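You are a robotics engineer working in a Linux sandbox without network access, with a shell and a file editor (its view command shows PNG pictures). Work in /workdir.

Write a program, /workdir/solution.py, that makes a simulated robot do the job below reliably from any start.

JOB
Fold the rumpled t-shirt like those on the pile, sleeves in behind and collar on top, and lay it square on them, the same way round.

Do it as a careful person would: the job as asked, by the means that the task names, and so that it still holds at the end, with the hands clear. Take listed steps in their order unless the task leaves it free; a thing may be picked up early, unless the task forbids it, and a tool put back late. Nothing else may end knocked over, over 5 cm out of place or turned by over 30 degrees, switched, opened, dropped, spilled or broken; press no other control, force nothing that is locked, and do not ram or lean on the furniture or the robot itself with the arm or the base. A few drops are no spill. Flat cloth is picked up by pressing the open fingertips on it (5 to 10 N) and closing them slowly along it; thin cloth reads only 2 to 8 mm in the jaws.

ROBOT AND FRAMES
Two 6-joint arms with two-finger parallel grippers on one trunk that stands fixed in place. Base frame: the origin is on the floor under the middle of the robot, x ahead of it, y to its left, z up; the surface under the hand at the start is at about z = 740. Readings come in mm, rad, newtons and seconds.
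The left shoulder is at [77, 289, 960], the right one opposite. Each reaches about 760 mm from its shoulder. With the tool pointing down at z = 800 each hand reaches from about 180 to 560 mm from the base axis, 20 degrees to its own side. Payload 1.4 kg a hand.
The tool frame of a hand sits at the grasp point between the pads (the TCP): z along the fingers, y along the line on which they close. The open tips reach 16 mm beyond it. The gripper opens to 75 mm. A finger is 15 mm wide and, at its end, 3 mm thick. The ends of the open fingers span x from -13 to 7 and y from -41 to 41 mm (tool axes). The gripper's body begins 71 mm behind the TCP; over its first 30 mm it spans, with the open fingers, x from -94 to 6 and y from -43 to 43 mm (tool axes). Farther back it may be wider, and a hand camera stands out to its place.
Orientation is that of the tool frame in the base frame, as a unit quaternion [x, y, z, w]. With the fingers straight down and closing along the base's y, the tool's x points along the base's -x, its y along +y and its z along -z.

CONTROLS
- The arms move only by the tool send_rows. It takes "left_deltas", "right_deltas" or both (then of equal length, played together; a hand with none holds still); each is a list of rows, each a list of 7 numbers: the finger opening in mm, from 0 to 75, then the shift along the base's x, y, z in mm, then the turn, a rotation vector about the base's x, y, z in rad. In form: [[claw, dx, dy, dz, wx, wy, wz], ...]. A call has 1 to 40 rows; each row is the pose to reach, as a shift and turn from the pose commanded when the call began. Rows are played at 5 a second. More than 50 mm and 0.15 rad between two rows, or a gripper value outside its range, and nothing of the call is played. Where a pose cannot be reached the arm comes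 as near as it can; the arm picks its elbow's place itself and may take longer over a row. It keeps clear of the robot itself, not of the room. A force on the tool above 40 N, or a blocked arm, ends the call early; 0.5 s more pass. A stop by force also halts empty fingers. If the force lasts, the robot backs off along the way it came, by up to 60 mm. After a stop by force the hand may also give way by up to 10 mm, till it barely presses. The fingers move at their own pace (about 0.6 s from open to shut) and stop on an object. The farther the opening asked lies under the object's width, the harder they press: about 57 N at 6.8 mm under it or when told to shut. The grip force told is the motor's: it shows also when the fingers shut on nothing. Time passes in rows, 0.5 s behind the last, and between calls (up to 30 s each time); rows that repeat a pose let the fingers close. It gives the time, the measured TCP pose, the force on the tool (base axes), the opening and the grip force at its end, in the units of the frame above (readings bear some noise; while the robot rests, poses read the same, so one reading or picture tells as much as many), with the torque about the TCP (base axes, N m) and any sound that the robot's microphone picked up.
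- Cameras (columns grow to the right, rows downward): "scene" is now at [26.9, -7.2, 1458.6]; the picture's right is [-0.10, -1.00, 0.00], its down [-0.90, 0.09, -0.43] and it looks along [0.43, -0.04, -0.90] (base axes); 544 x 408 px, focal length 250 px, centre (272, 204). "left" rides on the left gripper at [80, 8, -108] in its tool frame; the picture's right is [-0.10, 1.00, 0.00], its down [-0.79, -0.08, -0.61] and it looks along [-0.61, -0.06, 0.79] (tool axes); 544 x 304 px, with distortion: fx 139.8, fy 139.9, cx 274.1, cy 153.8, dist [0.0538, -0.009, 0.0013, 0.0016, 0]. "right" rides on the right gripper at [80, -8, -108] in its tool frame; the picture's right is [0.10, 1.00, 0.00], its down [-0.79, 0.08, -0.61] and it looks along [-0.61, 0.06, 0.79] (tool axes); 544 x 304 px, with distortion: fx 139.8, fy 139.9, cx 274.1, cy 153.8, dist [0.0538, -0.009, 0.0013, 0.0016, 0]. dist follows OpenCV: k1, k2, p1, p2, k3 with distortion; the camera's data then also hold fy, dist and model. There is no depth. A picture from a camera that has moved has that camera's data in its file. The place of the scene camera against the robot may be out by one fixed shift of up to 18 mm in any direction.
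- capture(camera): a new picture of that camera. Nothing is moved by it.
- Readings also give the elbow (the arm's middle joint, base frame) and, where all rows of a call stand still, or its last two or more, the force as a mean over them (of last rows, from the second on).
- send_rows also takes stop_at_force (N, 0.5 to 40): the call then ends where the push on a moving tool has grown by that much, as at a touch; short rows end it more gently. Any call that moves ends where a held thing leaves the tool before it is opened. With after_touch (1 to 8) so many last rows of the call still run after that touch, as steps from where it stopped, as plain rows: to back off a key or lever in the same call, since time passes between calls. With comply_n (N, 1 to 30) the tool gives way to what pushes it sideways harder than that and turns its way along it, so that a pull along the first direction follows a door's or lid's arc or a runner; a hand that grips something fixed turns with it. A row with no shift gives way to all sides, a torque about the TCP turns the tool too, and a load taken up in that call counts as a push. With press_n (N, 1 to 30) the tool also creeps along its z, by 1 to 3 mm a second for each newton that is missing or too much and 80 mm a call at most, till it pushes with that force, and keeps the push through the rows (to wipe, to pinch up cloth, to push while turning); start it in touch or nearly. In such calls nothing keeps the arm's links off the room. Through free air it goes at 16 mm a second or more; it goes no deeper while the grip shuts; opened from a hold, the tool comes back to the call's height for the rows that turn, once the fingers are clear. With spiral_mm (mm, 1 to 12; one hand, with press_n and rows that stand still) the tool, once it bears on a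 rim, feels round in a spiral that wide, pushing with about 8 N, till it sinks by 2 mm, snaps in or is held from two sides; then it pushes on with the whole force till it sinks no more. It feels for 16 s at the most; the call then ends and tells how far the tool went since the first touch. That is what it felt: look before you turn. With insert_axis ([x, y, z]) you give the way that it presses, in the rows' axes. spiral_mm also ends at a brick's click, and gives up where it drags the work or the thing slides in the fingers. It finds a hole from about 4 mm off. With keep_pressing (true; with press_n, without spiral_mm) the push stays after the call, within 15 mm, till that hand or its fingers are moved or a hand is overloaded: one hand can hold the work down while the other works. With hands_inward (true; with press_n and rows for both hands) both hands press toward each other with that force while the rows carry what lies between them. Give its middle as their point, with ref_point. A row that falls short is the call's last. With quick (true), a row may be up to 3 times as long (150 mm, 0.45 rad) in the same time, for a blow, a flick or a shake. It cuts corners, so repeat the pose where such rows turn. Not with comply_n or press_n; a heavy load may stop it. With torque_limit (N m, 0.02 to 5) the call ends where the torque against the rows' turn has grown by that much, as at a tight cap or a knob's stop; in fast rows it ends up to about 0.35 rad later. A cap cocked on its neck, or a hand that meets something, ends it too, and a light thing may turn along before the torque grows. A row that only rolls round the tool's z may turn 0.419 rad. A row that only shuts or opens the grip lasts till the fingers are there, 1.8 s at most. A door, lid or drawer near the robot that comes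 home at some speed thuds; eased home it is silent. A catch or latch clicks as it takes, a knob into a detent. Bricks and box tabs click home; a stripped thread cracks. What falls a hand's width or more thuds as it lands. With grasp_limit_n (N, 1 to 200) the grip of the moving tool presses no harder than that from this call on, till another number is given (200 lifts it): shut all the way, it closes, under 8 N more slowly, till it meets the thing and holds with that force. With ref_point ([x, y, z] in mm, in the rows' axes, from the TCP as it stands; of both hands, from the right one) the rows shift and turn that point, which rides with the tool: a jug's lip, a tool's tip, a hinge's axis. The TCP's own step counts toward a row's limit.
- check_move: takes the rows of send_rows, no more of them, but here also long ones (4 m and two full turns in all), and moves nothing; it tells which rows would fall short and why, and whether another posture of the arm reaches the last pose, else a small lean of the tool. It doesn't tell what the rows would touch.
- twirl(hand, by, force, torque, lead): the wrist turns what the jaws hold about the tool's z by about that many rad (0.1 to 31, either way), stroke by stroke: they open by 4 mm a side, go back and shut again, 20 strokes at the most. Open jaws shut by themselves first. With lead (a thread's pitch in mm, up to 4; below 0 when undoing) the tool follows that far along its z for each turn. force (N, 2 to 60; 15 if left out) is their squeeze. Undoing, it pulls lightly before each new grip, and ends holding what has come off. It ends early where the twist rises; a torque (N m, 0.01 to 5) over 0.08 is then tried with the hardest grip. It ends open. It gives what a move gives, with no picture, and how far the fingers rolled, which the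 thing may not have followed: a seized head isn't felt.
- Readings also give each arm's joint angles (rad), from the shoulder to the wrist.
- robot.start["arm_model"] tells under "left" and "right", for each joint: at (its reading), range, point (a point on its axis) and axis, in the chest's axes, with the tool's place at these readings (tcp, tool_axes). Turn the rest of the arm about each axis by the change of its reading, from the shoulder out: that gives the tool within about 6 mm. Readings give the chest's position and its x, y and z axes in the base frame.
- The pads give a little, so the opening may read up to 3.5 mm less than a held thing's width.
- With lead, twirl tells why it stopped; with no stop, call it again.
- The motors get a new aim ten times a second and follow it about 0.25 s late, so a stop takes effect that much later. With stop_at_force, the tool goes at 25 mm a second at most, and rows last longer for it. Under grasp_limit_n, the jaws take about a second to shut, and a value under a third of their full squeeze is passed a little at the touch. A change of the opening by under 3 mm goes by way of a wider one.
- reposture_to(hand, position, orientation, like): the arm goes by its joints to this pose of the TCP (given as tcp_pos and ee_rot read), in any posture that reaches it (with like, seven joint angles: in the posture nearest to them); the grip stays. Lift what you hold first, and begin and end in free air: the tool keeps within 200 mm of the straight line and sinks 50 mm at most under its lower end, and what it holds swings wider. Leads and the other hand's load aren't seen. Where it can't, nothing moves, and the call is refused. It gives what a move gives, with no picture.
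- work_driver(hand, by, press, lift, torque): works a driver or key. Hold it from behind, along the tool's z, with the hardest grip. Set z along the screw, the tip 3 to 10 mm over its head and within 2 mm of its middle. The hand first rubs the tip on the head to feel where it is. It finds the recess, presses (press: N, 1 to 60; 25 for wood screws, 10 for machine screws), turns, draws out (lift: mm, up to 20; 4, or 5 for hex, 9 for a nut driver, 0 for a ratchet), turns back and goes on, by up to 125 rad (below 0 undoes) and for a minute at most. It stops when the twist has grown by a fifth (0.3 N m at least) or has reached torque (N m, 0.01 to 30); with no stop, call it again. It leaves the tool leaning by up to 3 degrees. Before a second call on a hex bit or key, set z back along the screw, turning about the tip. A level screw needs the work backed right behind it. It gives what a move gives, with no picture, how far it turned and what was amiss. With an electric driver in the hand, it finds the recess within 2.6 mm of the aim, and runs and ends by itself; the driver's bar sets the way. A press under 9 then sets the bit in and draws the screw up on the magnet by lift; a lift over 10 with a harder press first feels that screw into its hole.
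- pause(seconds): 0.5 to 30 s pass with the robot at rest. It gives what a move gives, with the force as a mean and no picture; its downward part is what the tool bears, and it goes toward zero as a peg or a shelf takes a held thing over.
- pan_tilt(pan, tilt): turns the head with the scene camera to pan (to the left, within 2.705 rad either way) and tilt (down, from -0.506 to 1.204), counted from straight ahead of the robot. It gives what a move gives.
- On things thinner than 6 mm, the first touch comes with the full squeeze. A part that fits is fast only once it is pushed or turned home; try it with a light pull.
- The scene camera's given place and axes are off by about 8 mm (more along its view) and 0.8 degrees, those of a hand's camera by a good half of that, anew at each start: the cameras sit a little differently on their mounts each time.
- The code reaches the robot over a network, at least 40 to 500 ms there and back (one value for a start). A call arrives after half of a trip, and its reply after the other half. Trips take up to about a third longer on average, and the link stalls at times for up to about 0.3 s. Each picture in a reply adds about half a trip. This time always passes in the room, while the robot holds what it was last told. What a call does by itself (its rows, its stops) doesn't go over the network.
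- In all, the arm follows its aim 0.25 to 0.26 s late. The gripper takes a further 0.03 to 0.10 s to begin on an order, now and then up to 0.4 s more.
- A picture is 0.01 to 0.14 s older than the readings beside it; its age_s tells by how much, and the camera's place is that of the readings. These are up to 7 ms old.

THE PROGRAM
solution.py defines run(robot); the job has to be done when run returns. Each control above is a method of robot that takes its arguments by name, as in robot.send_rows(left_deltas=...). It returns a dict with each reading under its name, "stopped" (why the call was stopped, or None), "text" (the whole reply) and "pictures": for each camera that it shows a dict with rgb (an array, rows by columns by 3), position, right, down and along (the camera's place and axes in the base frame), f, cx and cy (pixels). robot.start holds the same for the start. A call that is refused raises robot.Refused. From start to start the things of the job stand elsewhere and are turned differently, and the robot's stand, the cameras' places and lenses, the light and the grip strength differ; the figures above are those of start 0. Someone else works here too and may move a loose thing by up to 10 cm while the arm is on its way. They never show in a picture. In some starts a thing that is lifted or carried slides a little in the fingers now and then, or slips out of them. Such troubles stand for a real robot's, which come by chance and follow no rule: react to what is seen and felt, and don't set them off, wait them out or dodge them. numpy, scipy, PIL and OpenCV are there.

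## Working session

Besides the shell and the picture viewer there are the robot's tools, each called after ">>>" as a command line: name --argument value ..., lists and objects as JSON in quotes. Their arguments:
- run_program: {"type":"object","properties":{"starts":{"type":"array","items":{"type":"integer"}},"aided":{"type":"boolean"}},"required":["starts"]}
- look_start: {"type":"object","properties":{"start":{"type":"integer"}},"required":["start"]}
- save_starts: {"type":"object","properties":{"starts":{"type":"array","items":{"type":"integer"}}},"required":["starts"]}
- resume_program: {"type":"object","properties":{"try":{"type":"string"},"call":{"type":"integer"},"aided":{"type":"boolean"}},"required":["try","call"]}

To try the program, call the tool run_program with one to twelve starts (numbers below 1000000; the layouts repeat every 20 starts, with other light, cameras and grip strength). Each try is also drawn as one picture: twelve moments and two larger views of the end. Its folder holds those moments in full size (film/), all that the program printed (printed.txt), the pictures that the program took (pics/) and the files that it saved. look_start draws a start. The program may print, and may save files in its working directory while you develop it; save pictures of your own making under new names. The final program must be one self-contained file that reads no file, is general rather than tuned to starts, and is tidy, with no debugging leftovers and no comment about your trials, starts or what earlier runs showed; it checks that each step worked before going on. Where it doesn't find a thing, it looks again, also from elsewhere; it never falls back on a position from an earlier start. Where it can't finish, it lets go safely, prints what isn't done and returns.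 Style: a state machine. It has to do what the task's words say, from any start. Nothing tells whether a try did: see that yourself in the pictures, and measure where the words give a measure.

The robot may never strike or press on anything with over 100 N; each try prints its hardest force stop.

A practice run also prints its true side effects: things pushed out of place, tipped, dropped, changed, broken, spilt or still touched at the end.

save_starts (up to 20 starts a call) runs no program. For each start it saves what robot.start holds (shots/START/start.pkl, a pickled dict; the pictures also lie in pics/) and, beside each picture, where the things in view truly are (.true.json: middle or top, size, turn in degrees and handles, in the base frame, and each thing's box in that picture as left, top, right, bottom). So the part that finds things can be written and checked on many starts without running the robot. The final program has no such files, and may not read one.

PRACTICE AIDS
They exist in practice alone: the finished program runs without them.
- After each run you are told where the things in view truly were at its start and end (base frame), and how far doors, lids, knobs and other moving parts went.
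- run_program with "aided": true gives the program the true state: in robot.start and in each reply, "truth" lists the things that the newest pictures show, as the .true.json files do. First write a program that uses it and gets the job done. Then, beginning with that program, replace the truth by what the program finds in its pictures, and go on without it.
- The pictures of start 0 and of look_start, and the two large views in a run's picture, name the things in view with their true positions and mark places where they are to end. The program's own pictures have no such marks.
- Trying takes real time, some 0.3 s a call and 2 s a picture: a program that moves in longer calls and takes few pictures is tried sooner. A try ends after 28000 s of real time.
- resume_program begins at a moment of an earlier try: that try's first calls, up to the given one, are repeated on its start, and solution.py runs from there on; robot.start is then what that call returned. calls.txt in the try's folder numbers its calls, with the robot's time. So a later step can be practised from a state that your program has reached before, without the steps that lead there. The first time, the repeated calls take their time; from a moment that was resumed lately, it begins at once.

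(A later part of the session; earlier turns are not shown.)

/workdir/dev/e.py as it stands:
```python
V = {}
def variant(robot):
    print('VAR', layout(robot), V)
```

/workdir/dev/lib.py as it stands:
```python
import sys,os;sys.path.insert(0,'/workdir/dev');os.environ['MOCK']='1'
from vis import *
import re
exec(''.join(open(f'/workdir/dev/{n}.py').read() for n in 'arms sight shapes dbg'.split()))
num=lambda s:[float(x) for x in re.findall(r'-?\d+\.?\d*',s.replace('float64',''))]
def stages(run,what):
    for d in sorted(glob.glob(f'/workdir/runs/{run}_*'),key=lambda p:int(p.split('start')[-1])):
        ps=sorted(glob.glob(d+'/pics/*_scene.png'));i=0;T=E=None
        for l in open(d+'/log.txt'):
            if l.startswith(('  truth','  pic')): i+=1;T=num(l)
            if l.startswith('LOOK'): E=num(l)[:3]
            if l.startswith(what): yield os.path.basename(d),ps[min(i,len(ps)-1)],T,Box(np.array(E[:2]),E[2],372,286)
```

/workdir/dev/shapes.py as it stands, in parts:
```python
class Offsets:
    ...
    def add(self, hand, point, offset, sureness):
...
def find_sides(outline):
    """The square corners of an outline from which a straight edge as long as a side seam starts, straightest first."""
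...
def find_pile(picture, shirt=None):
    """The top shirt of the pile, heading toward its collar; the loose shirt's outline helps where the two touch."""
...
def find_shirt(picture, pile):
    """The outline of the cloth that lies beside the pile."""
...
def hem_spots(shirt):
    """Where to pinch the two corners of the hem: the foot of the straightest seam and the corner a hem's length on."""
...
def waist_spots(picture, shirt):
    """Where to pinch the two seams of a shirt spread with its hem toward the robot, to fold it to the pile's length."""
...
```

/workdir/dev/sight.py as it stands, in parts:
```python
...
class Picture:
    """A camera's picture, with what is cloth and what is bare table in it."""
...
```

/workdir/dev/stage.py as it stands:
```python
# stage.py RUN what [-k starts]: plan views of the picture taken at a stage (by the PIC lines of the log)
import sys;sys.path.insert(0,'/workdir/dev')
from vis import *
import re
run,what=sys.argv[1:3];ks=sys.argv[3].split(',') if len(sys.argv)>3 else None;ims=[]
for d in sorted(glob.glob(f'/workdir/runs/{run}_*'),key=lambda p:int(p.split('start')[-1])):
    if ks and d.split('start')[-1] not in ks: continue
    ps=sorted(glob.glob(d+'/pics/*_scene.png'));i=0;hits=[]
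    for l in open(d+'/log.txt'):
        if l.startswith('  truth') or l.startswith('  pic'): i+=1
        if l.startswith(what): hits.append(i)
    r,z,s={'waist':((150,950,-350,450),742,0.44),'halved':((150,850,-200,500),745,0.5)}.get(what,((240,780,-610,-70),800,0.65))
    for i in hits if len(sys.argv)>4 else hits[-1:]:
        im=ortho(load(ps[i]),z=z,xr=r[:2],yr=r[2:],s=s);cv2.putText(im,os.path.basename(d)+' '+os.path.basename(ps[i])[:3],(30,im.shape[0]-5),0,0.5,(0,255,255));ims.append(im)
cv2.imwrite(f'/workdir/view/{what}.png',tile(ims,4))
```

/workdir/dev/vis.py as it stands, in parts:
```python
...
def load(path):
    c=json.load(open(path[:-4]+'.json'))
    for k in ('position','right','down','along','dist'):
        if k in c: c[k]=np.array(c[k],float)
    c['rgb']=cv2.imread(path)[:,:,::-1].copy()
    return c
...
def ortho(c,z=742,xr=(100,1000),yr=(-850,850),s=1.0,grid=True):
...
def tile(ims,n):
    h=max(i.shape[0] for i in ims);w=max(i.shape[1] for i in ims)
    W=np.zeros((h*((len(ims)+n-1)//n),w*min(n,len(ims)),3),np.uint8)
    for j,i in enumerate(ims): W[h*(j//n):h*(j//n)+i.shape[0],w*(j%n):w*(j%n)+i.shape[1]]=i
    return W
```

```bash
cd /workdir; python3 dev/t_h.py 036; python3 dev/lay.py 036 1; python3 dev/stage.py 036 halved; python3 dev/stage.py 036 FINAL
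```

```text
112 w270 FAIL take_seams the shirt does not lie spread w270 FAIL spread stopped in row 2 (left hand): the arm was blocked (arm near the other arm); the commanded pose is now the measured one w270 FAIL spread stopped in row 16 (left hand): the arm was blocked (arm near the other arm); the commanded pose is now the measured one w271 FAIL spread stopped in row 16 (left hand): the arm was blocked (arm near the other arm); the commanded pose is now the measured one w270 FAIL spread stopped in row 16 (left hand): the arm was blocked (arm near the other arm); the commanded pose is now the measured one
113 w275 FAIL take_seams the shirt does not lie spread w275 w253 a:336,-58(214,232) b:337,-59(222,237)
114 w263 a:337,2(248,249) b:344,6(247,264)
115 w264 a:340,-17(166,261) b:347,-12(192,255)
116 w282 a:339,-10(207,275) b:342,-11(204,273)
117 w270 FAIL take_seams the shirt does not lie spread w270 FAIL spread the hem's corners do not show w270 FAIL spread the hem's corners do not show w270 FAIL spread the hem's corners do not show w270 FAIL spread the hem's corners do not show
118 w268 FAIL take_seams the shirt does not lie spread w268 FAIL spread the hem's corners do not show w268 FAIL spread the hem's corners do not show w268 FAIL spread the hem's corners do not show w268 FAIL spread the hem's corners do not show
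119 w265 FAIL take_seams the shirt does not lie spread w265 FAIL spread stopped in row 16 (left hand): the arm was blocked (arm near the other arm); the commanded pose is now the measured one w265 w251 a:340,8(250,270) b:348,13(254,270)
120 w265 FAIL take_seams the shirt does not lie spread w266 FAIL spread stopped in row 1 (left hand): the arm was blocked (arm near the other arm); the commanded pose is now the measured one w265 FAIL spread stopped in row 1 (left hand): the arm was blocked (forearm on the other arm); the commanded pose is now the measured one w265 FAIL spread stopped in row 16 (left hand): the arm was blocked (arm near the other arm); the commanded pose is now the measured one w265 FAIL spread stopped in row 1 (left hand): the arm was blocked (arm near the other arm); the commanded pose is now the measured one
121 w271 FAIL take_seams the shirt does not lie spread w271 FAIL spread stopped in row 1 (left hand): the arm was blocked (forearm on the other arm); the commanded pose is now the measured one w271 FAIL spread stopped in row 1 (left hand): the arm was blocked (arm near the other arm); the commanded pose is now the measured one w271 FAIL spread stopped in row 1 (left hand): the arm was blocked (forearm on the other arm); the commanded pose is now the measured one w271 FAIL spread stopped in row 1 (left hand): the arm was blocked (arm near the other arm); the commanded pose is now the measured one
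122 w284 a:332,-14(227,262) b:341,-17(213,281)
123 w268 a:330,-44(246,278) b:329,-46(249,283)
a first 7 [ 337.  -19.  223.  213.  262. -216.] [ 4. 23. 28.  9. 15. 17.]
b later 7 [ 342.  -18.  227.  209.  266. -219.] [ 6. 24. 23. 13. 15. 14.]
112 12 FAIL take_seams the shirt does not lie spread NOTE ['left hand out of reach, approached as  left arm was blocked (arm near the other arm) left arm was blocked (arm near the other arm) left arm was blocked (arm near the other arm) left arm was blocked (arm near the other arm) left arm was blocked (arm near the other arm) left arm was blocked (arm near the other arm) left arm was blocked (arm near the other arm) left arm was blocked (arm near the other arm) left arm was blocked (arm near the other arm) left arm was blocked (arm near the other arm) left arm was blocked (arm near the other arm) left arm was blocked (arm near the other arm) 
113 7 FAIL take_seams the shirt does not lie spread NOTE ["left hand out of reach, approached as  NOTE ["left hand out of reach, approached as  pf 179 L 404,-34 pf 179 L 404,-34 
   held L -164,-123 R 69,-96 4.8 neck 174,-27 far -4,15 bey -3,17,-5,7 cr 5 sh 24,-17 fs 161 lag 15 
   held L -182,-130 R 54,-109 4.5 neck 114,-18 far 0,15 bey -26,18,6,2 cr 6 sh 18,-16 fs 147 lag 15 
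   held L -183,-129 R 50,-111 4.5 neck 108,-16 far 5,22 bey -33,23,11,1 cr 6 sh 26,-10 fs 147 lag 15 
   held L -196,-129 R 40,-108 4.2 neck 101,-10 far -22,-6 bey -42,-4,27,1 cr 9 sh 11,-13 fs 132 lag 15 early
   held L -193,-128 R 43,-112 4.2 neck 107,-7 far -15,-4 bey -42,-1,22,1 cr 9 sh 17,-15 fs 125 lag 15 early
   FINAL neck 107,-6 hem 2,-30 72,-56 slv 3,61 30,-29 top 833 corn -192,-145 -213,127 105,140 89,-123 far -14,-4 bey -42,-1,22,14 cr 10 sh 18,-12 
114 19 pf 160 L 380,-8 pf 160 L 380,-8 
   held L -171,-122 R 82,-123 7.4 neck 161,11 far 0,-6 bey -8,4,-2,6 cr 6 sh 22,-1 fs 165 lag 15 
   FINAL neck 161,12 hem 68,-3 92,-63 slv 62,29 -9,-18 top 842 corn -169,127 -186,-131 140,-128 176,89 far -2,-10 bey -16,2,-6,0 cr 6 sh 20,0 
115 15 pf 173 L 396,-22 pf 173 L 396,-24 right held thing left the tool; the commanded right held thing left the tool; the commanded 
   held L -174,-128 R 45,-114 6.4 neck 148,-8 far 5,12 bey -31,13,7,-2 cr 8 sh 12,-10 fs 143 lag 15 
   FINAL neck 148,-8 hem 41,19 48,-49 slv 17,-1 22,-2 top 825 corn -189,-147 -217,117 138,150 161,-87 far 6,12 bey -31,13,7,6 cr 9 sh 10,-8 
116 5 pf 166 L 388,-30 pf 166 L 388,-30 
   held L -166,-129 R 60,-118 5.1 neck 151,-21 far 7,8 bey -12,10,1,9 cr 7 sh 17,-7 fs 174 lag 15 
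   FINAL neck 152,-19 hem 72,14 70,-56 slv 4,56 35,-7 top 819 corn -187,-131 -190,135 144,132 161,-100 far 5,5 bey -17,7,-4,2 cr 8 sh 14,-5 
117 5 FAIL take_seams the shirt does not lie spread FAIL spread the hem's corners do not show FAIL spread the hem's corners do not show FAIL spread the hem's corners do not show FAIL spread the hem's corners do not show 
118 19 FAIL take_seams the shirt does not lie spread FAIL spread the hem's corners do not show FAIL spread the hem's corners do not show FAIL spread the hem's corners do not show FAIL spread the hem's corners do not show 
119 18 FAIL take_seams the shirt does not lie spread left arm was blocked (arm near the other arm) left arm was blocked (arm near the other arm) left arm was blocked (arm near the other arm) pf 163 L 388,-6 pf 162 L 387,-6 
   held L -170,-119 R 57,-119 5.0 neck 148,-5 far 2,-9 bey -25,13,-1,4 cr 5 sh 9,-4 fs 145 lag 15 
   FINAL neck 150,-4 hem 49,2 79,-26 slv 48,67 -16,-20 top 823 corn -188,-128 -194,151 129,-132 172,75 far -6,-17 bey -28,6,-5,7 cr 5 sh 9,-8 
120 3 FAIL take_seams the shirt does not lie spread NOTE ['left hand out of reach, approached as  left arm was blocked (arm near the other arm) left arm was blocked (arm near the other arm) left arm was blocked (arm near the other arm) NOTE ['left hand out of reach, approached as  left arm was blocked (forearm on the other ar left arm was blocked (forearm on the other ar left arm was blocked (forearm on the other ar left arm was blocked (arm near the other arm) left arm was blocked (arm near the other arm) left arm was blocked (arm near the other arm) NOTE ['left hand out of reach, approached as  left arm was blocked (arm near the other arm) left arm was blocked (arm near the other arm) left arm was blocked (arm near the other arm) 
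121 19 FAIL take_seams the shirt does not lie spread NOTE ['left hand out of reach, approached as  left arm was blocked (forearm on the other ar left arm was blocked (forearm on the other ar left arm was blocked (forearm on the other ar NOTE ['left hand out of reach, approached as  left arm was blocked (arm near the other arm) left arm was blocked (arm near the other arm) left arm was blocked (arm near the other arm) NOTE ['left hand out of reach, approached as  left arm was blocked (forearm on the other ar left arm was blocked (forearm on the other ar left arm was blocked (forearm on the other ar NOTE ['left hand out of reach, approached as  left arm was blocked (arm near the other arm) left arm was blocked (arm near the other arm) left arm was blocked (arm near the other arm) 
122 1 pf 160 L 387,-18 pf 160 L 387,-18 
   held L -157,-124 R 82,-114 6.9 neck 160,-11 far 0,10 bey -8,11,-3,5 cr 4 sh 20,-1 fs 175 lag 15 NOTE ["left hand out of reach, approached as  NOTE ["left hand out of reach, approached as  
   FINAL neck 160,-10 hem 76,-11 98,-59 slv 28,62 59,-26 top 824 corn -178,121 -193,-115 160,134 174,-91 far 0,10 bey -9,10,-2,4 cr 4 sh 16,1 
123 12 pf 157 L 381,-28 pf 157 L 382,-28 
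   held L -158,-124 R 83,-114 6.0 neck 169,-45 far -6,8 bey -2,8,-8,1 cr 5 sh 22,-12 fs 184 lag 15 
   held L -156,-122 R 81,-111 5.8 neck 167,-37 far 3,10 bey -12,11,-8,1 cr 4 sh 20,-9 fs 161 lag 27 
   FINAL neck 167,-36 hem 110,36 123,-67 slv 20,74 92,-21 top 819 corn -167,131 -173,-126 170,150 172,-116 far 4,10 bey -12,11,-6,1 cr 4 sh 18,-8 
```

View /workdir/view/halved.png

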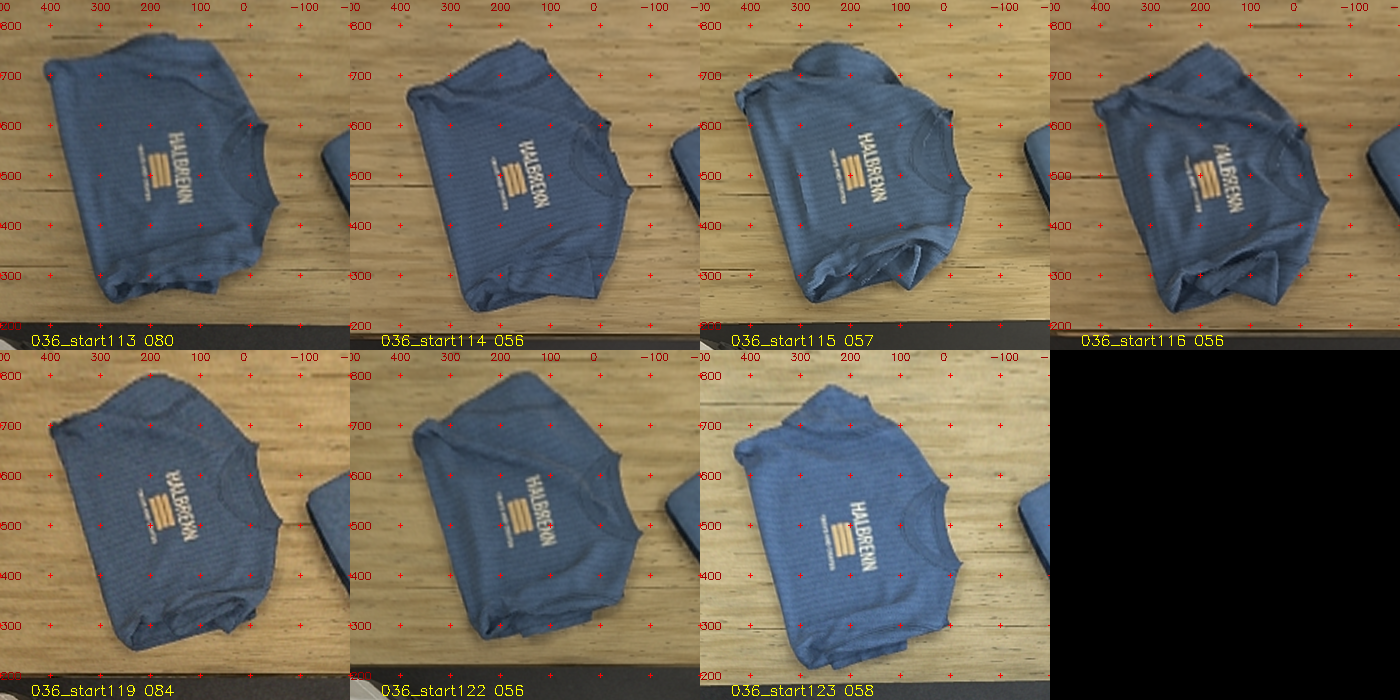

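View /workdir/view/FINAL.png

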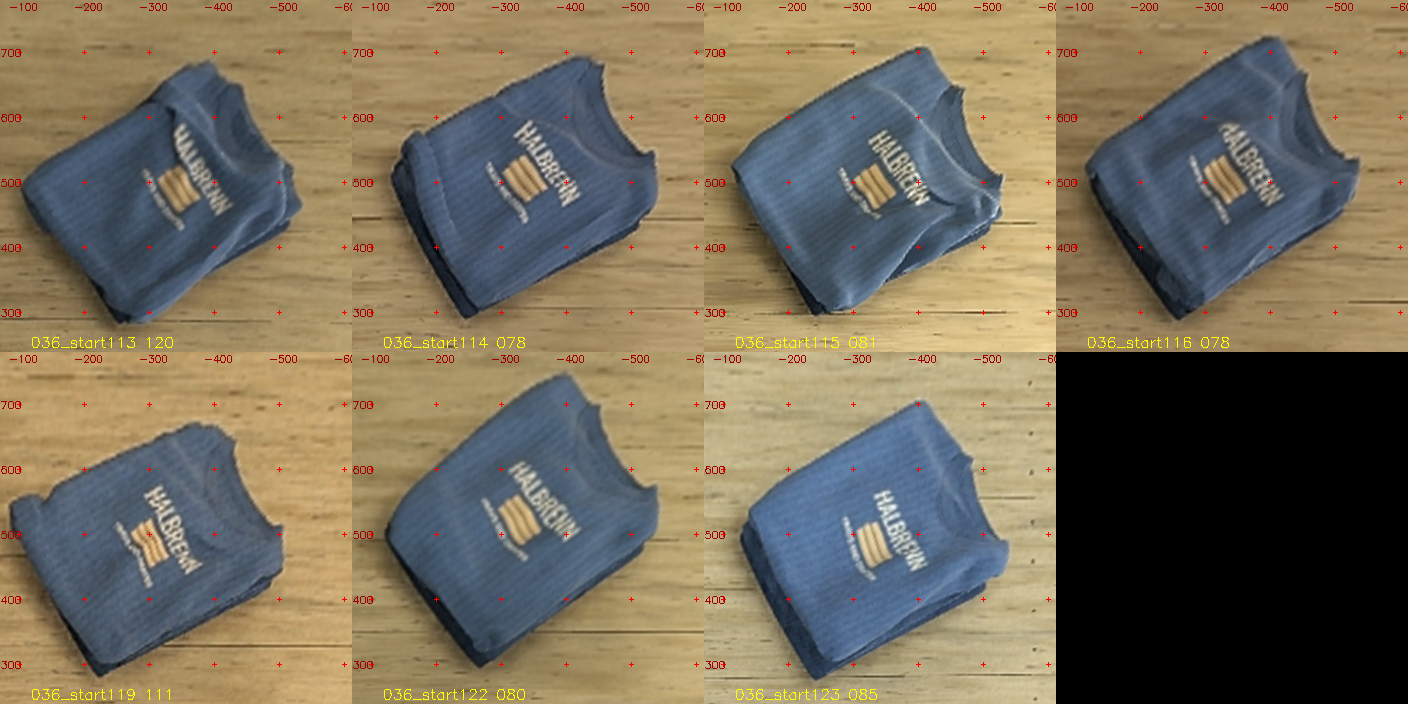

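```bash
cd /workdir; grep -A14 "^laid l" runs/036_start115/log.txt | cut -c1-200; grep -B3 -A3 "out of reach" runs/036_start122/log.txt | cut -c1-260; cat > dev/t_hem2.py <<'EOF'
import sys;sys.path.insert(0,'/workdir/dev')
from lib import *
import builtins
ims=[];seen=set()
for run in ('036','033'):
  for d,p,T,E in stages(run,'waist'):
    if d in seen: continue
    seen.add(d);data=load(p);P=Picture(data);sh=find_shirt(P,find_pile(P))
    try: spots=hem_spots(P,sh)
    except TypeError: spots=hem_spots(sh)
    im=ortho(data,z=742,xr=(200,900),yr=(-350,350),s=0.36);px=lambda q:(int((350-q[1])*.36),int((900-q[0])*.36))
    cv2.polylines(im,[np.int32([px(q) for q in sh])],True,(255,255,255))
    for s in find_sides(sh): cv2.line(im,px(s.corner),px(s.corner+60*s.up),(0,255,0))
    for h,q in (spots or {}).items(): cv2.circle(im,px(q),5,(0,0,255) if h=='left' else (0,255,255),-1)
    cv2.putText(im,d[-3:]+(' ok' if waist_spots(P,sh) else ' NO'),(30,im.shape[0]-5),0,0.5,(0,255,255));ims.append(im)
cv2.imwrite('/workdir/view/t.png',tile(ims,6))
EOF
python3 dev/t_hem2.py >/dev/null
```

```text
laid l [ 299 -280  805] err [-1  2  0] F [0 3 2] open 4.3 7.1
laid r [ 412 -468  802] err [-2  1 -3] F [0 0 2] open 6.4 31.9
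  truth [[527, -403, 792], [468, -442, 793], [497, -391, 805], [499, -396, 780]] neck [551, -510, 781] top 823.0 corners [[686, -430, 792], [496, -128, 803], [283, -268, 792], [486, -558, 781]] centre
  PILE [([491, -375, 769], -63.0), ([479, -379, 749], -65.0)]
PACKET Packet(far=array([ 5.1, 12.2]), beyond=array([-31.1,  12.9,   7.4,  -2.5]), creases=8.14345645904541, shift=array([12.1, -9.6]), shoulder=np.float64(142.98241646074487)) with [-171.8   16. ] [4
  PILE [([491, -375, 769], -63.0), ([479, -379, 749], -65.0)]
  PILE [([491, -375, 769], -63.0), ([479, -379, 749], -65.0)]
park l [ 230  560 1009] err [-3 -1  0] F [-1 -1  0] open 74.2 0.1
park r [ 230 -560 1009] err [ 3 -1 -3] F [ 0 -2  0] open 74.5 0.0
  truth [[527, -403, 793], [469, -440, 791], [498, -390, 806], [499, -396, 780]] neck [551, -510, 781] top 825.0 corners [[687, -430, 791], [497, -128, 803], [274, -273, 803], [487, -558, 781]] centre
  PILE [([491, -375, 769], -63.0), ([479, -379, 749], -65.0)]
FINAL Packet(far=array([ 5.7, 11.6]), beyond=array([-31.1,  13.1,   6.6,   6.5]), creases=9.09269905090332, shift=array([10.2, -8.4]), shoulder=np.float64(142.32588253208175))
STROKE 1 -112 0.27 262 -> [ 430.  -593.3] -0.11
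push0 r [ 598 -186  759] err [-3 -1 -1] F [-8 -1  1] open 3.5 0.0
push1 r [ 306 -456  752] err [-4  6 -4] F [0 2 0] open 3.2 0.0
  PILE [([501, -318, 769], -51.0), ([492, -319, 749], -54.0)]
PACKET Packet(far=array([-0.3, 10.3]), beyond=array([-7.9, 10.9, -3.4,  4.7]), creases=3.8726391792297363, shift=array([19.9, -0.6]), shoulder=np.float64(174.9475540087837)) with [-167.1   16. ] [4. 4.] False 15
  GAP 18 [2 6 0] [ 278.  -303.5  818. ] [ 434.5 -473.5  815. ]
  NOTE ["left hand out of reach, approached as far as the arm can: row 3 (row 3: the arm would meet the robot's body; short by 13.0 mm and 0.0 rad)"]
  GAP 23 [0 6 0] [ 278.  -303.5  844. ] [ 434.5 -473.5  841. ]
  NOTE ["left hand out of reach, approached as far as the arm can: row 1 (row 1: the arm would meet the robot's body; short by 31.0 mm and 0.035 rad)"]
  PILE [([501, -318, 769], -51.0), ([492, -320, 749], -54.0)]
  PILE [([501, -318, 769], -51.0), ([492, -320, 749], -54.0)]
park l [ 230  560 1009] err [ 2 -2 -7] F [-2 -2 -2] open 74.4 0.0
```

View /workdir/view/t.png

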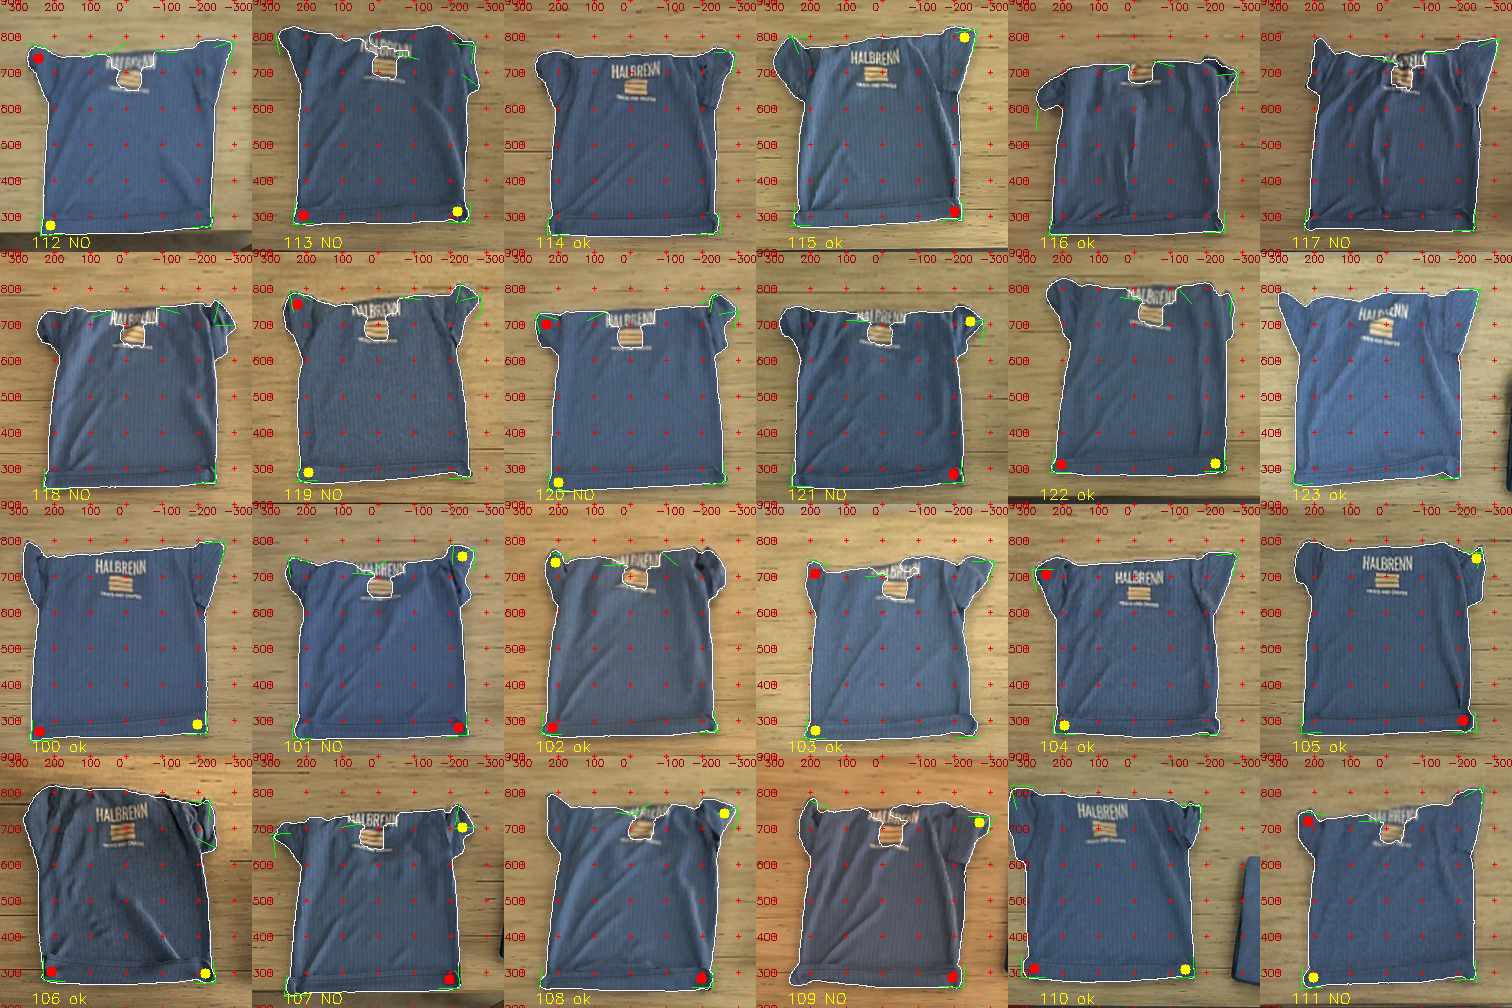

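```bash
cd /workdir && ls dev && cat dev/mk.sh && wc -l dev/arms.py dev/sight.py dev/shapes.py dev/job.py dev/dbg.py dev/e.py && cat dev/job.py
```

```text
arms.py
dbg.py
e.py
e007.py
e014.py
e015.py
e017.py
ed.py
hands.py
job.py
job018.py
job019.py
job020.py
job022.py
job024.py
job025.py
job026.py
job030.py
job032.py
job033.py
job036.py
job_base.py
kin.py
last.py
lay.py
lib.py
lib0.py
mk.sh
mock.py
ops.py
ops014.py
ops017.py
shapes.py
shapes017.py
shapes018.py
sheet.py
sight.py
sight017.py
stage.py
sum.sh
t_9.py
t_b.py
t_clear.py
t_col.py
t_fing.py
t_fs.py
t_h.py
t_hang.py
t_heap.py
t_hem.py
t_hem2.py
t_l.py
t_lays.py
t_mv.py
t_open.py
t_pile.py
t_pr.py
t_reg.py
t_reg2.py
t_shear.py
t_side.py
t_taut.py
t_tint.py
t_w.py
t_z.py
vis.py
cd /workdir; cat dev/arms.py dev/sight.py dev/shapes.py dev/dbg.py dev/e.py dev/job.py > solution.py; MOCK=1 python3 dev/mock.py "$@" > /tmp/mock.txt 2>&1; grep -E "unreach|JUMP|FAST|TIME|Error|line|FAIL|GAP|CAMLOW" /tmp/mock.txt | awk '!s[$0]++' | head -40; date
  287 dev/arms.py
  156 dev/sight.py
  328 dev/shapes.py
  434 dev/job.py
   51 dev/dbg.py
    3 dev/e.py
 1259 total


# ---------------------------------------------------------------- skills

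class Trouble(Exception):
    """A step did not come out as it should."""


@dataclass
class Pinch:
    spot: np.ndarray
    yaw: float
    opening: float = 60.0
    tilt: float = 0.0
    thickness: float = 1.9  # the least that the jaws must read
    inward: object = 0.0  # how much farther in to try again


class Skills:
    """Looking, pinching, carrying and pushing; places are given in the scene camera's plan view."""

    def __init__(self, robot):
        self.robot = robot
        self.arms = Arms(robot, robot.pan_tilt(pan=0.0, tilt=1.0))
        self.arms = Bot(robot, self.arms.reading)  # DEV
        self.offsets = Offsets()
        self.mounts = {hand: np.zeros(3) for hand in HANDS}
        self.view = self.pile = self.shirt = None

    def move(self, *steps, **options):
        if not self.arms.move(*steps, **options):
            raise Trouble(self.arms.reading["stopped"] or "an arm fell short")

    def aim_at(self, hand, place, height):
        return at(place - self.offsets.get(hand, place), height)

    def place_of(self, hand):
        return self.arms.tip(hand)[:2] + self.offsets.get(hand, self.arms.tip(hand))

    def span(self):
        return float(np.linalg.norm(self.place_of("left") - self.place_of("right")))

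    def shifted(self, hand, by, grip=None):
        return Aim(self.arms.tip(hand) + by, grip=grip, axes=self.arms.turn[hand])

    def holds(self, hand):
        return self.arms.grip[hand] == 0 and self.arms.opening(hand) > 1.3

    def carry(self, *steps, **options):
        self.move(*steps, **options)
        if not all(self.holds(hand) for hand in HANDS if hand in steps[0]):
            raise Trouble("the shirt slipped from a hand")

    def picture(self, camera="scene"):
        reply = self.robot.capture(camera=camera)
        self.arms.told(camera, reply)  # DEV
        picture = Picture(reply["pictures"][camera])
        if camera in HANDS:
            picture.place += self.arms.felt(camera)[1] @ self.mounts[camera]
        return picture

    def park(self, hands=HANDS):
        self.arms.move({h: Aim([230, 560 * SIDE[h], 1010.0], 0.3 * SIDE[h], 75) for h in hands}, speed=235)
        self.arms.show('park', hands)  # DEV
        for hand in hands:
            if np.linalg.norm(self.arms.felt_tip(hand) - self.arms.tip(hand)) > 20:
                self.arms.adopt(hand)

    def find(self, what, finder):
        """What the finder makes of a view with the arms out of the way; the head is turned if need be."""
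        self.park()
        for pan, tilt in ((0.0, 1.0), (-0.3, 0.95), (0.2, 1.1)):
            if pan:
                self.robot.pan_tilt(pan=pan, tilt=tilt)
            self.view = self.picture()
            if pan:
                self.robot.pan_tilt(pan=0.0, tilt=1.0)
            found = finder(self.view)
            if found is not None:
                return found
        raise Trouble(f"{what} is not in sight")

    def look(self):
        def pile_and_shirt(view):
            pile = find_pile(view, self.shirt)
            shirt = find_shirt(view, pile) if pile else None
            return None if shirt is None else (pile, shirt)

        self.pile, self.shirt = self.find("the pile or the shirt beside it", pile_and_shirt)
        print('LOOK', self.pile.centre, round(self.pile.yaw, 2), 't', self.arms.reading['time_s'])  # DEV

    def things_moved(self):
        """Whether there is cloth now where the last look showed none."""
        before, now = depth_in(self.view.cloth_at(4)), self.picture()
        fresh = (now.plan(now.tint, 4, -1) > -0.15) & (before < -14) & (before > -110)
        print('  moved', fresh.sum() * CELL**2)  # DEV
        return fresh.sum() * CELL**2 > 1500

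    def sight_hand(self, hand, picture, tip, learn):
        """The hand's offset as its picture of the shirt tells it."""
        guess = self.offsets.get(hand, tip)
        offset, sureness, match = hand_offset(picture, tip, depth_in(filled(self.shirt)), guess)
        print('  reg', hand[0], guess, offset, round(match, 2))  # DEV
        if match < 0.75:
            return guess
        if learn:
            self.offsets.add(hand, tip, offset, sureness)
        return offset

    def pinch(self, pinches, press, learn=False, lift=35.0):
        """Pinches the shirt with both hands; gives where each stood when its fingers had shut."""
        arms = self.arms
        places = {h: self.aim_at(h, p.spot, 0)[:2] for h, p in pinches.items()}

        def over(height, hands, wider=None, **step):
            return {**step, **{h: Aim(at(places[h], height),
                                      axes=level_axes(h, at(places[h], 10), pinches[h].yaw, pinches[h].tilt),
                                      grip=None if wider is None else min(75.0, pinches[h].opening + wider)) for h in hands}}

        self.move(over(130, HANDS, 0), over(55, HANDS), speed=235)
        if self.things_moved():
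            self.move(over(130, HANDS))
            self.park()
            if self.things_moved():
                raise Trouble("something was moved while the hands were on their way")
            self.move(over(130, HANDS, 0), over(55, HANDS), speed=235)
        for hand in HANDS:
            tip = arms.felt_tip(hand)
            offset = self.sight_hand(hand, self.picture(hand), tip, learn)
            creep = 8 * arms.turn[hand][:2, 2]  # leaning fingers go on this far as they press
            places[hand] = pinches[hand].spot - offset - (tip - arms.tip(hand))[:2] - creep
        empty, caught = HANDS, {}
        for attempt in range(3):
            arms.move(over(40, empty, 12 * attempt), over(15, empty), speed=80)
            arms.show('press', empty)  # DEV
            self.shut_on_cloth(empty, press + 4 * attempt)
            arms.show('closed', empty)  # DEV
            caught.update({hand: self.place_of(hand) for hand in empty})
            self.move(over(lift, HANDS), speed=90)
            arms.show('up', empty)  # DEV
            empty = [hand for hand in HANDS if arms.opening(hand) < max(1.5, (1, 0.85, 0)[attempt] * pinches[hand].thickness)]
            if not empty:
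                return caught
            arms.move(over(22, HANDS), over(22, empty, 12), speed=120)
            for hand in empty:
                places[hand] = places[hand] + pinches[hand].inward
        self.let_go()
        raise Trouble("the fingers caught too little cloth")

    def shut_on_cloth(self, hands, press):
        shut = {hand: Aim(grip=0) for hand in hands}
        if not self.arms.move({"rows": 10, **{hand: Aim() for hand in hands}}, {"rows": 8, **shut},
                              press_n=press, insert_axis=[0, 0, -1]):
            self.move(shut)
        for hand in hands:
            self.arms.adopt(hand)

    def draw_out(self, hands, span):
        """Lifts the cloth clear of the table and lays it out toward the robot, beside the pile."""
        middle = max(0.0, self.pile.corners()[:, 1].max() + 330)

        def step(x, height, span=span, **more):
            tips = within_reach({h: at([x, middle + SIDE[h] * span / 2], height) for h in hands})
            return {**more, **{h: Aim(tips[h], 0.0) for h in hands}}

        self.carry(step(560, 250, min(span, 400)), step(540, 500, min(span, 420)), step(560, 725), step(630, 720, speed=150))
        self.arms.show('top')  # DEV
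        self.carry(step(710, 630), step(760, 530), step(780, 475), step(690, 440), step(500, 300), step(370, 140),
                   step(300, 45), step(285, 22, speed=120), speed=210)

    def let_go(self, hands=HANDS, sweep=None):
        """Opens the fingers just off the cloth and draws them out of it, each hand sideways by its sweep."""
        sweep = sweep or dict.fromkeys(hands, (0, 0))
        self.arms.move({h: Aim(grip=24) for h in hands},
                       {"speed": 110, **{h: self.shifted(h, [*sweep[h], 13]) for h in hands}},
                       {h: self.shifted(h, [*sweep[h], 65], 60) for h in hands})

    def push_pile(self, stroke):
        """Slides the pile with the straight edge of the right hand's shut fingers, just clear of the table."""
        def step(share, gap, height, speed=110.0):
            place, facing = stroke.finger(self.pile, share, gap)
            tip = self.aim_at("right", place, height)
            return {"speed": speed, "right": Aim(tip, within_roll("right", tip, facing), 4)}

        print('STROKE', stroke.side, int(stroke.ahead), round(stroke.slant, 2), int(stroke.way), '->', stroke.pile_after(self.pile).centre, round(stroke.pile_after(self.pile).yaw, 2))  # DEV
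        height = 19 if stroke.side > 0 else 14  # an arm that draws in sags more
        if self.arms.move(step(0, 45, 150, 235), step(0, 45, 55, 200), step(0, 40, height, 70)):
            self.arms.show('push0', ['right'])  # DEV
            height = np.clip(height + TABLE_Z + 11 - self.arms.felt_tip("right")[2], 8, height)
            self.arms.move(step(0, 32, height), *[step(share, -4 if stroke.side > 0 else -10, height) for share in np.linspace(0, 1, 7)])
            self.arms.show('push1', ['right'])  # DEV
            back = 30 * toward(stroke.finger(self.pile, 1, 0)[1])
            back[0] = max(back[0], 240 - self.arms.tip("right")[0])
            self.arms.move({"right": Aim(self.arms.tip("right") + [*back, 10])})
            self.pile = stroke.pile_after(self.pile)
        self.arms.move({"right": Aim(self.arms.tip("right") + [10, 0, 140])})


# ---------------------------------------------------------------- the job

HALVED_YAW = -1.32  # the shirt folded once lies with its collar to the right, where both hands reach its near side
WORK_Y, WORK_YAW = -338.0, -1.0  # both hands reach over the pile when it stands so
FOLD_LINE = 139.0  # from the shirt's middle to where its sides are folded in
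MAX_SETBACKS = 4


class Job(Skills):
    """Each state is a method that does one step, checks it and gives the next state."""

    def __init__(self, robot):
        super().__init__(robot)
        self.home = None  # where the pile belongs, while it stands elsewhere
        self.halved = None
        self.taut = None  # how far apart the hands hold the shirt taut
        self.laid = False
        self.setbacks = 0

    def survey(self):
        self.look()
        for hand in HANDS:
            self.mounts[hand] += mount_error(self.picture(hand), hand, *self.arms.felt(hand))
        print('mounts', self.mounts)  # DEV
        return self.spread

    def spread(self):
        """Lifts the shirt by the corners of its hem and draws it out flat toward the robot."""
        spots = hem_spots(self.shirt)
        if spots is None:
            raise Trouble("the hem's corners do not show")
        self.pinch({h: Pinch(p, bearing(h, p), inward=10 * unit(self.shirt.mean(axis=0) - p)) for h, p in spots.items()},
                   press=7, learn=True)
        self.draw_out(HANDS, 446)
        self.let_go()
        sights = {h: (self.picture(h), self.arms.felt_tip(h)) for h in HANDS}
        self.arms.move({h: self.shifted(h, [10, 0, 70]) for h in HANDS})
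        self.look()
        for hand, sight in sights.items():
            self.sight_hand(hand, *sight, learn=True)
        return self.take_seams

    def take_seams(self):
        """Lifts the spread shirt by both seams, where its fold is to be."""
        spots = waist_spots(self.view, self.shirt)
        if spots is None:
            raise Trouble("the shirt does not lie spread")
        caught = self.pinch({"left": Pinch(spots["left"], 0.0), "right": Pinch(spots["right"], 0.3)}, press=7)
        middle = (self.arms.tip("left") + self.arms.tip("right"))[:2] / 2
        self.taut = np.linalg.norm(caught["left"] - caught["right"]) + 18
        self.carry({h: Aim(at(middle + [0, SIDE[h] * self.taut / 2], 415), 0.15 - 0.15 * SIDE[h]) for h in HANDS}, speed=200)
        return self.halve

    def halve(self):
        """Lays the hanging shirt down folded once, the hem's half underneath; laying it twice draws out its pleats."""
        end = Box(np.array([255.0, 266.0]), HALVED_YAW - 0.08, 0, 0)

        def both(rest, height, tilt=0.0, **step):
            yaw = HALVED_YAW - 0.01 + 0.1 * rest / 455
            near = end.point(rest, -50 * max(0.0, (rest - 180) / 275) ** 2)
            left, right = within_reach({"left": at(near + self.taut * across(toward(yaw)), height),
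                                        "right": at(near, height)}).values()
            # the left wrist rolls so that it does not prop the collar's half up, yet keeps its body off the cloth
            left_yaw = bearing("left", left) - np.interp(height, [100, 280, 400], [1.5, 1.75, 1.35])
            right_yaw = max(yaw + 0.3, bearing("right", right) - 1.6)
            return {**step, "left": Aim(left, left_yaw),
                    "right": Aim(right, axes=tool_axes(right_yaw, tilt, 1.75)) if tilt else Aim(right, right_yaw)}

        for lift in ([], [both(80, 80, 0.65), both(210, 230, 0.45)]):
            self.carry(*lift, both(330, 420), both(455, 400, speed=150), {"rows": 2}, speed=200)
            self.arms.show('hang')  # DEV
            print('hang span', self.taut)  # DEV
            self.carry(both(440, 355), both(385, 295), both(280, 255, 0.3), both(165, 180, 0.45), both(68, 92, 0.6),
                       both(22, 46, 0.65), both(0, 22, 0.65, speed=100))
            self.picture(); print('LAY', 'ab'[bool(lift)], *[np.int_(self.arms.felt_tip(h)) for h in HANDS], int(self.taut))  # DEV
        self.let_go()
        self.arms.move({"left": self.shifted("left", [10, 0, 65]), "right": self.shifted("right", [20, -110, 20])})
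        self.move({"right": Aim([300, -100, 950], -0.3)})
        self.look()
        return self.fetch_pile

    def fetch_pile(self):
        """Slides and turns the pile to where both hands reach over it."""
        for _ in range(6):
            self.halved = find_halved(self.view, self.shirt, HALVED_YAW)
            if self.halved is None:
                raise Trouble("the shirt does not lie folded once")
            self.home = self.home or self.pile
            goal = replace(self.home, centre=np.array([np.clip(self.home.centre[0] + 30, 490, 540), WORK_Y]), yaw=WORK_YAW)
            if np.all(np.abs([*(self.pile.centre - goal.centre), wrap(self.pile.yaw - goal.yaw)]) < [45, 36, 0.17]):
                return self.take_up
            self.push_pile(plan_stroke(self.pile, goal))
            self.look()
        raise Trouble("the pile does not come within reach")

    def take_up(self):
        """Lifts both layers by the line where the near side folds in, at the fold and at the shoulder."""
        fold, away = self.halved.fold, across(toward(HALVED_YAW))
        ahead = 277 - np.clip(1.5 * (self.halved.print_ahead - 155), 0, 25)  # the hem's layer must reach this far
        aside = 0.65 * np.clip(self.halved.collar[1], 0, 22) - 9
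        self.pinch({"left": Pinch(fold.point(26, 9 - FOLD_LINE), fold.yaw, opening=66, tilt=0.55, thickness=2.6),
                    "right": Pinch(fold.point(ahead, aside - FOLD_LINE), fold.yaw, opening=75, tilt=0.08,
                                   thickness=4.7, inward=-14 * toward(fold.yaw))}, press=11, lift=70)
        self.carry(*[{h: Aim(at(self.arms.tip(h)[:2] + out * away, height)) for h in HANDS}
                     for out, height in ((60, 250), (100, 480))])
        self.taut = self.span() + 8
        pile = find_pile(self.picture())
        print('REFIND', pile and (pile.centre - self.pile.centre, round(pile.yaw - self.pile.yaw, 2)))  # DEV
        if pile and np.linalg.norm(pile.centre - self.pile.centre) > 25:
            self.pile = pile
        return self.lay_on_pile

    def lay_on_pile(self):
        """Trails the far side out over the pile and comes back over it, so that both sides end up behind.

        The hands let go only once the camera shows the shirt square on the pile; else they lift it and lay it anew.
        """
        yaw = self.pile.yaw
        shift = np.array([-111 - 0.35 * self.halved.print_ahead, 16.0])
        beyond, early, lag = np.full(2, 4.0), False, 15.0

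        def both(out, height, skew=0.0, **step):
            low = height < 100
            along = shift[0] + (lag / 2 if low else -lag / 2)
            places = {"left": self.pile.point(along, out - FOLD_LINE + skew - 3),
                      "right": self.pile.point(along + self.taut, out - FOLD_LINE - skew + 12)}
            tips = {h: self.aim_at(h, places[h], PILE_HEIGHT + height - 3 * (h == "right")) for h in HANDS}
            left, right = within_reach(tips).values()
            return {**step, "left": Aim(left, axes=leaning_axes("left", left, yaw, yaw + 0.15, 0.8)) if low else Aim(left, yaw),
                    "right": Aim(right, axes=leaning_axes("right", right, yaw, yaw + 1.4, 1.05 if low else 0.6))}

        self.carry(both(60, 510), {"rows": 2}, speed=170)
        for leeway in (0, 0, 4, 6, math.inf):
            self.arms.show('hang')  # DEV
            high = 232 + np.clip(2.2 * beyond.mean() - shift[1], -70, 70)
            skew = np.clip(beyond[0] - beyond[1], -30, 30)
            down = [both(60, 450), both(170, 350, skew / 2)] if early else [both(110, 440), both(260, 100 + high, skew / 2)]
            self.carry(*down, both(365, high, skew), speed=200)
            self.carry(both(232, 232), both(10 + shift[1], 40, speed=170), both(shift[1], 26, speed=100), speed=200)
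            self.arms.show('laid')  # DEV
            packet = find_packet(self.picture(), self.pile)
            if packet is None:
                raise Trouble("the shirt does not show on the pile")
            print('PACKET', packet, 'with', shift, beyond, early, round(lag))  # DEV
            ahead, far = 0.0 if packet.shift is None else packet.shift[0] - 15, packet.far - 1
            if max(np.abs(far).max() - 13, packet.beyond.max() - 15, abs(ahead) - 8, packet.shoulder - 180) < leeway:
                break
            if far.mean() > 10 and not early:
                early, far = True, far - 18  # a side that touches down early is drawn less far out
            lag = min(lag + np.clip(packet.shoulder - ahead - 165, 0, 35), 60)
            beyond -= 0.7 * np.clip(far, -35, 35)
            shift = np.clip(shift + [-np.clip(ahead, -35, 35), 0.7 * np.clip(packet.beyond[3] - 5, 0, 20)], [-215, 0], [-125, 34])
            self.carry(both(60, 200), both(100, 400), both(60, 510), {"rows": 2})
        out = -across(toward(yaw))
        self.let_go(sweep={h: out * np.clip((self.arms.tip(h)[0] - 278) / -out[0], 0, 40) for h in HANDS})
        self.laid = True
        self.picture('left'); self.picture('right')  # DEV
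        self.arms.move({h: self.shifted(h, [20, 10, 70]) for h in HANDS}, {"left": Aim([330, 0, 980], -0.5)})
        return self.inspect

    def inspect(self):
        packet = self.find("the pile", lambda view: find_packet(view, self.pile))
        print('FINAL', packet)  # DEV
        if packet.shift is None or np.abs(packet.shift).max() > 35 or packet.beyond.max() > 25:
            print("Not done: the shirt lies on the pile, but not neatly.")
        return self.return_pile

    def return_pile(self):
        """Slides the pile back to where it stood."""
        stack = find_stack(self.view, self.pile) if self.laid else self.pile
        middle, twist = stack.local(self.pile.centre), self.pile.yaw - stack.yaw
        for _ in range(6):
            if np.linalg.norm(self.pile.centre - self.home.centre) < 35 and abs(wrap(self.pile.yaw - self.home.yaw)) < 0.3:
                self.home = None
                return None if self.laid else self.take_stock
            self.push_pile(plan_stroke(self.pile, self.home))
            if self.laid:
                stack = self.find("the pile", lambda view: find_stack(view, self.pile))
                self.pile = replace(self.pile, centre=stack.point(*middle), yaw=stack.yaw + twist)
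            else:
                self.look()
            print('STACK', self.pile.centre, round(self.pile.yaw, 2), int(stack.length), int(stack.width), 'home', self.home.centre, round(self.home.yaw, 2))  # DEV
        raise Trouble("the pile does not go back to its place")

    def after_setback(self, state):
        """The state to go on with when this one has failed."""
        self.setbacks += 1
        if self.setbacks <= 2 and state in (self.halve, self.lay_on_pile) and all(map(self.holds, HANDS)):
            return state
        return self.put_down if self.setbacks <= MAX_SETBACKS + 2 else self.give_up

    def put_down(self):
        """Frees the empty hands, lays out what the others still hold, and lets go."""
        holding = [hand for hand in HANDS if self.holds(hand)]
        empty = [hand for hand in HANDS if hand not in holding]
        if empty:
            self.arms.move({h: Aim(grip=60) for h in empty},
                           {h: Aim(np.maximum(self.arms.tip(h), at([260, -600], 200))) for h in empty})
            self.park(empty)
        if holding:
            if self.setbacks <= MAX_SETBACKS + 1:
                self.draw_out(holding, 0.0 if empty else self.span())
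            self.let_go(holding)
        return self.inspect if self.laid else self.take_stock

    def take_stock(self):
        """Goes on from the way the shirt lies now."""
        self.look()
        if self.setbacks <= MAX_SETBACKS and find_halved(self.view, self.shirt, HALVED_YAW):
            return self.fetch_pile
        if self.home:
            return self.return_pile
        if self.setbacks > MAX_SETBACKS:
            return self.give_up
        return self.take_seams if waist_spots(self.view, self.shirt) else self.spread

    def give_up(self):
        self.arms.move({h: Aim(grip=75) for h in HANDS})
        self.park()
        if not self.laid:
            print("Not done: the shirt is not folded and laid on the pile.")
        if self.home:
            print("Not done: the pile is not back in its place.")


def run(robot):
    variant(robot)  # DEV
    job = Job(robot)
    state = job.survey
    while state:
        try:
            state = state()
        except (Trouble, robot.Refused) as trouble:
            print('FAIL', state.__name__, trouble)  # DEV
            print(f"{state.__name__}: {trouble}")
            state = job.after_setback(state)
```

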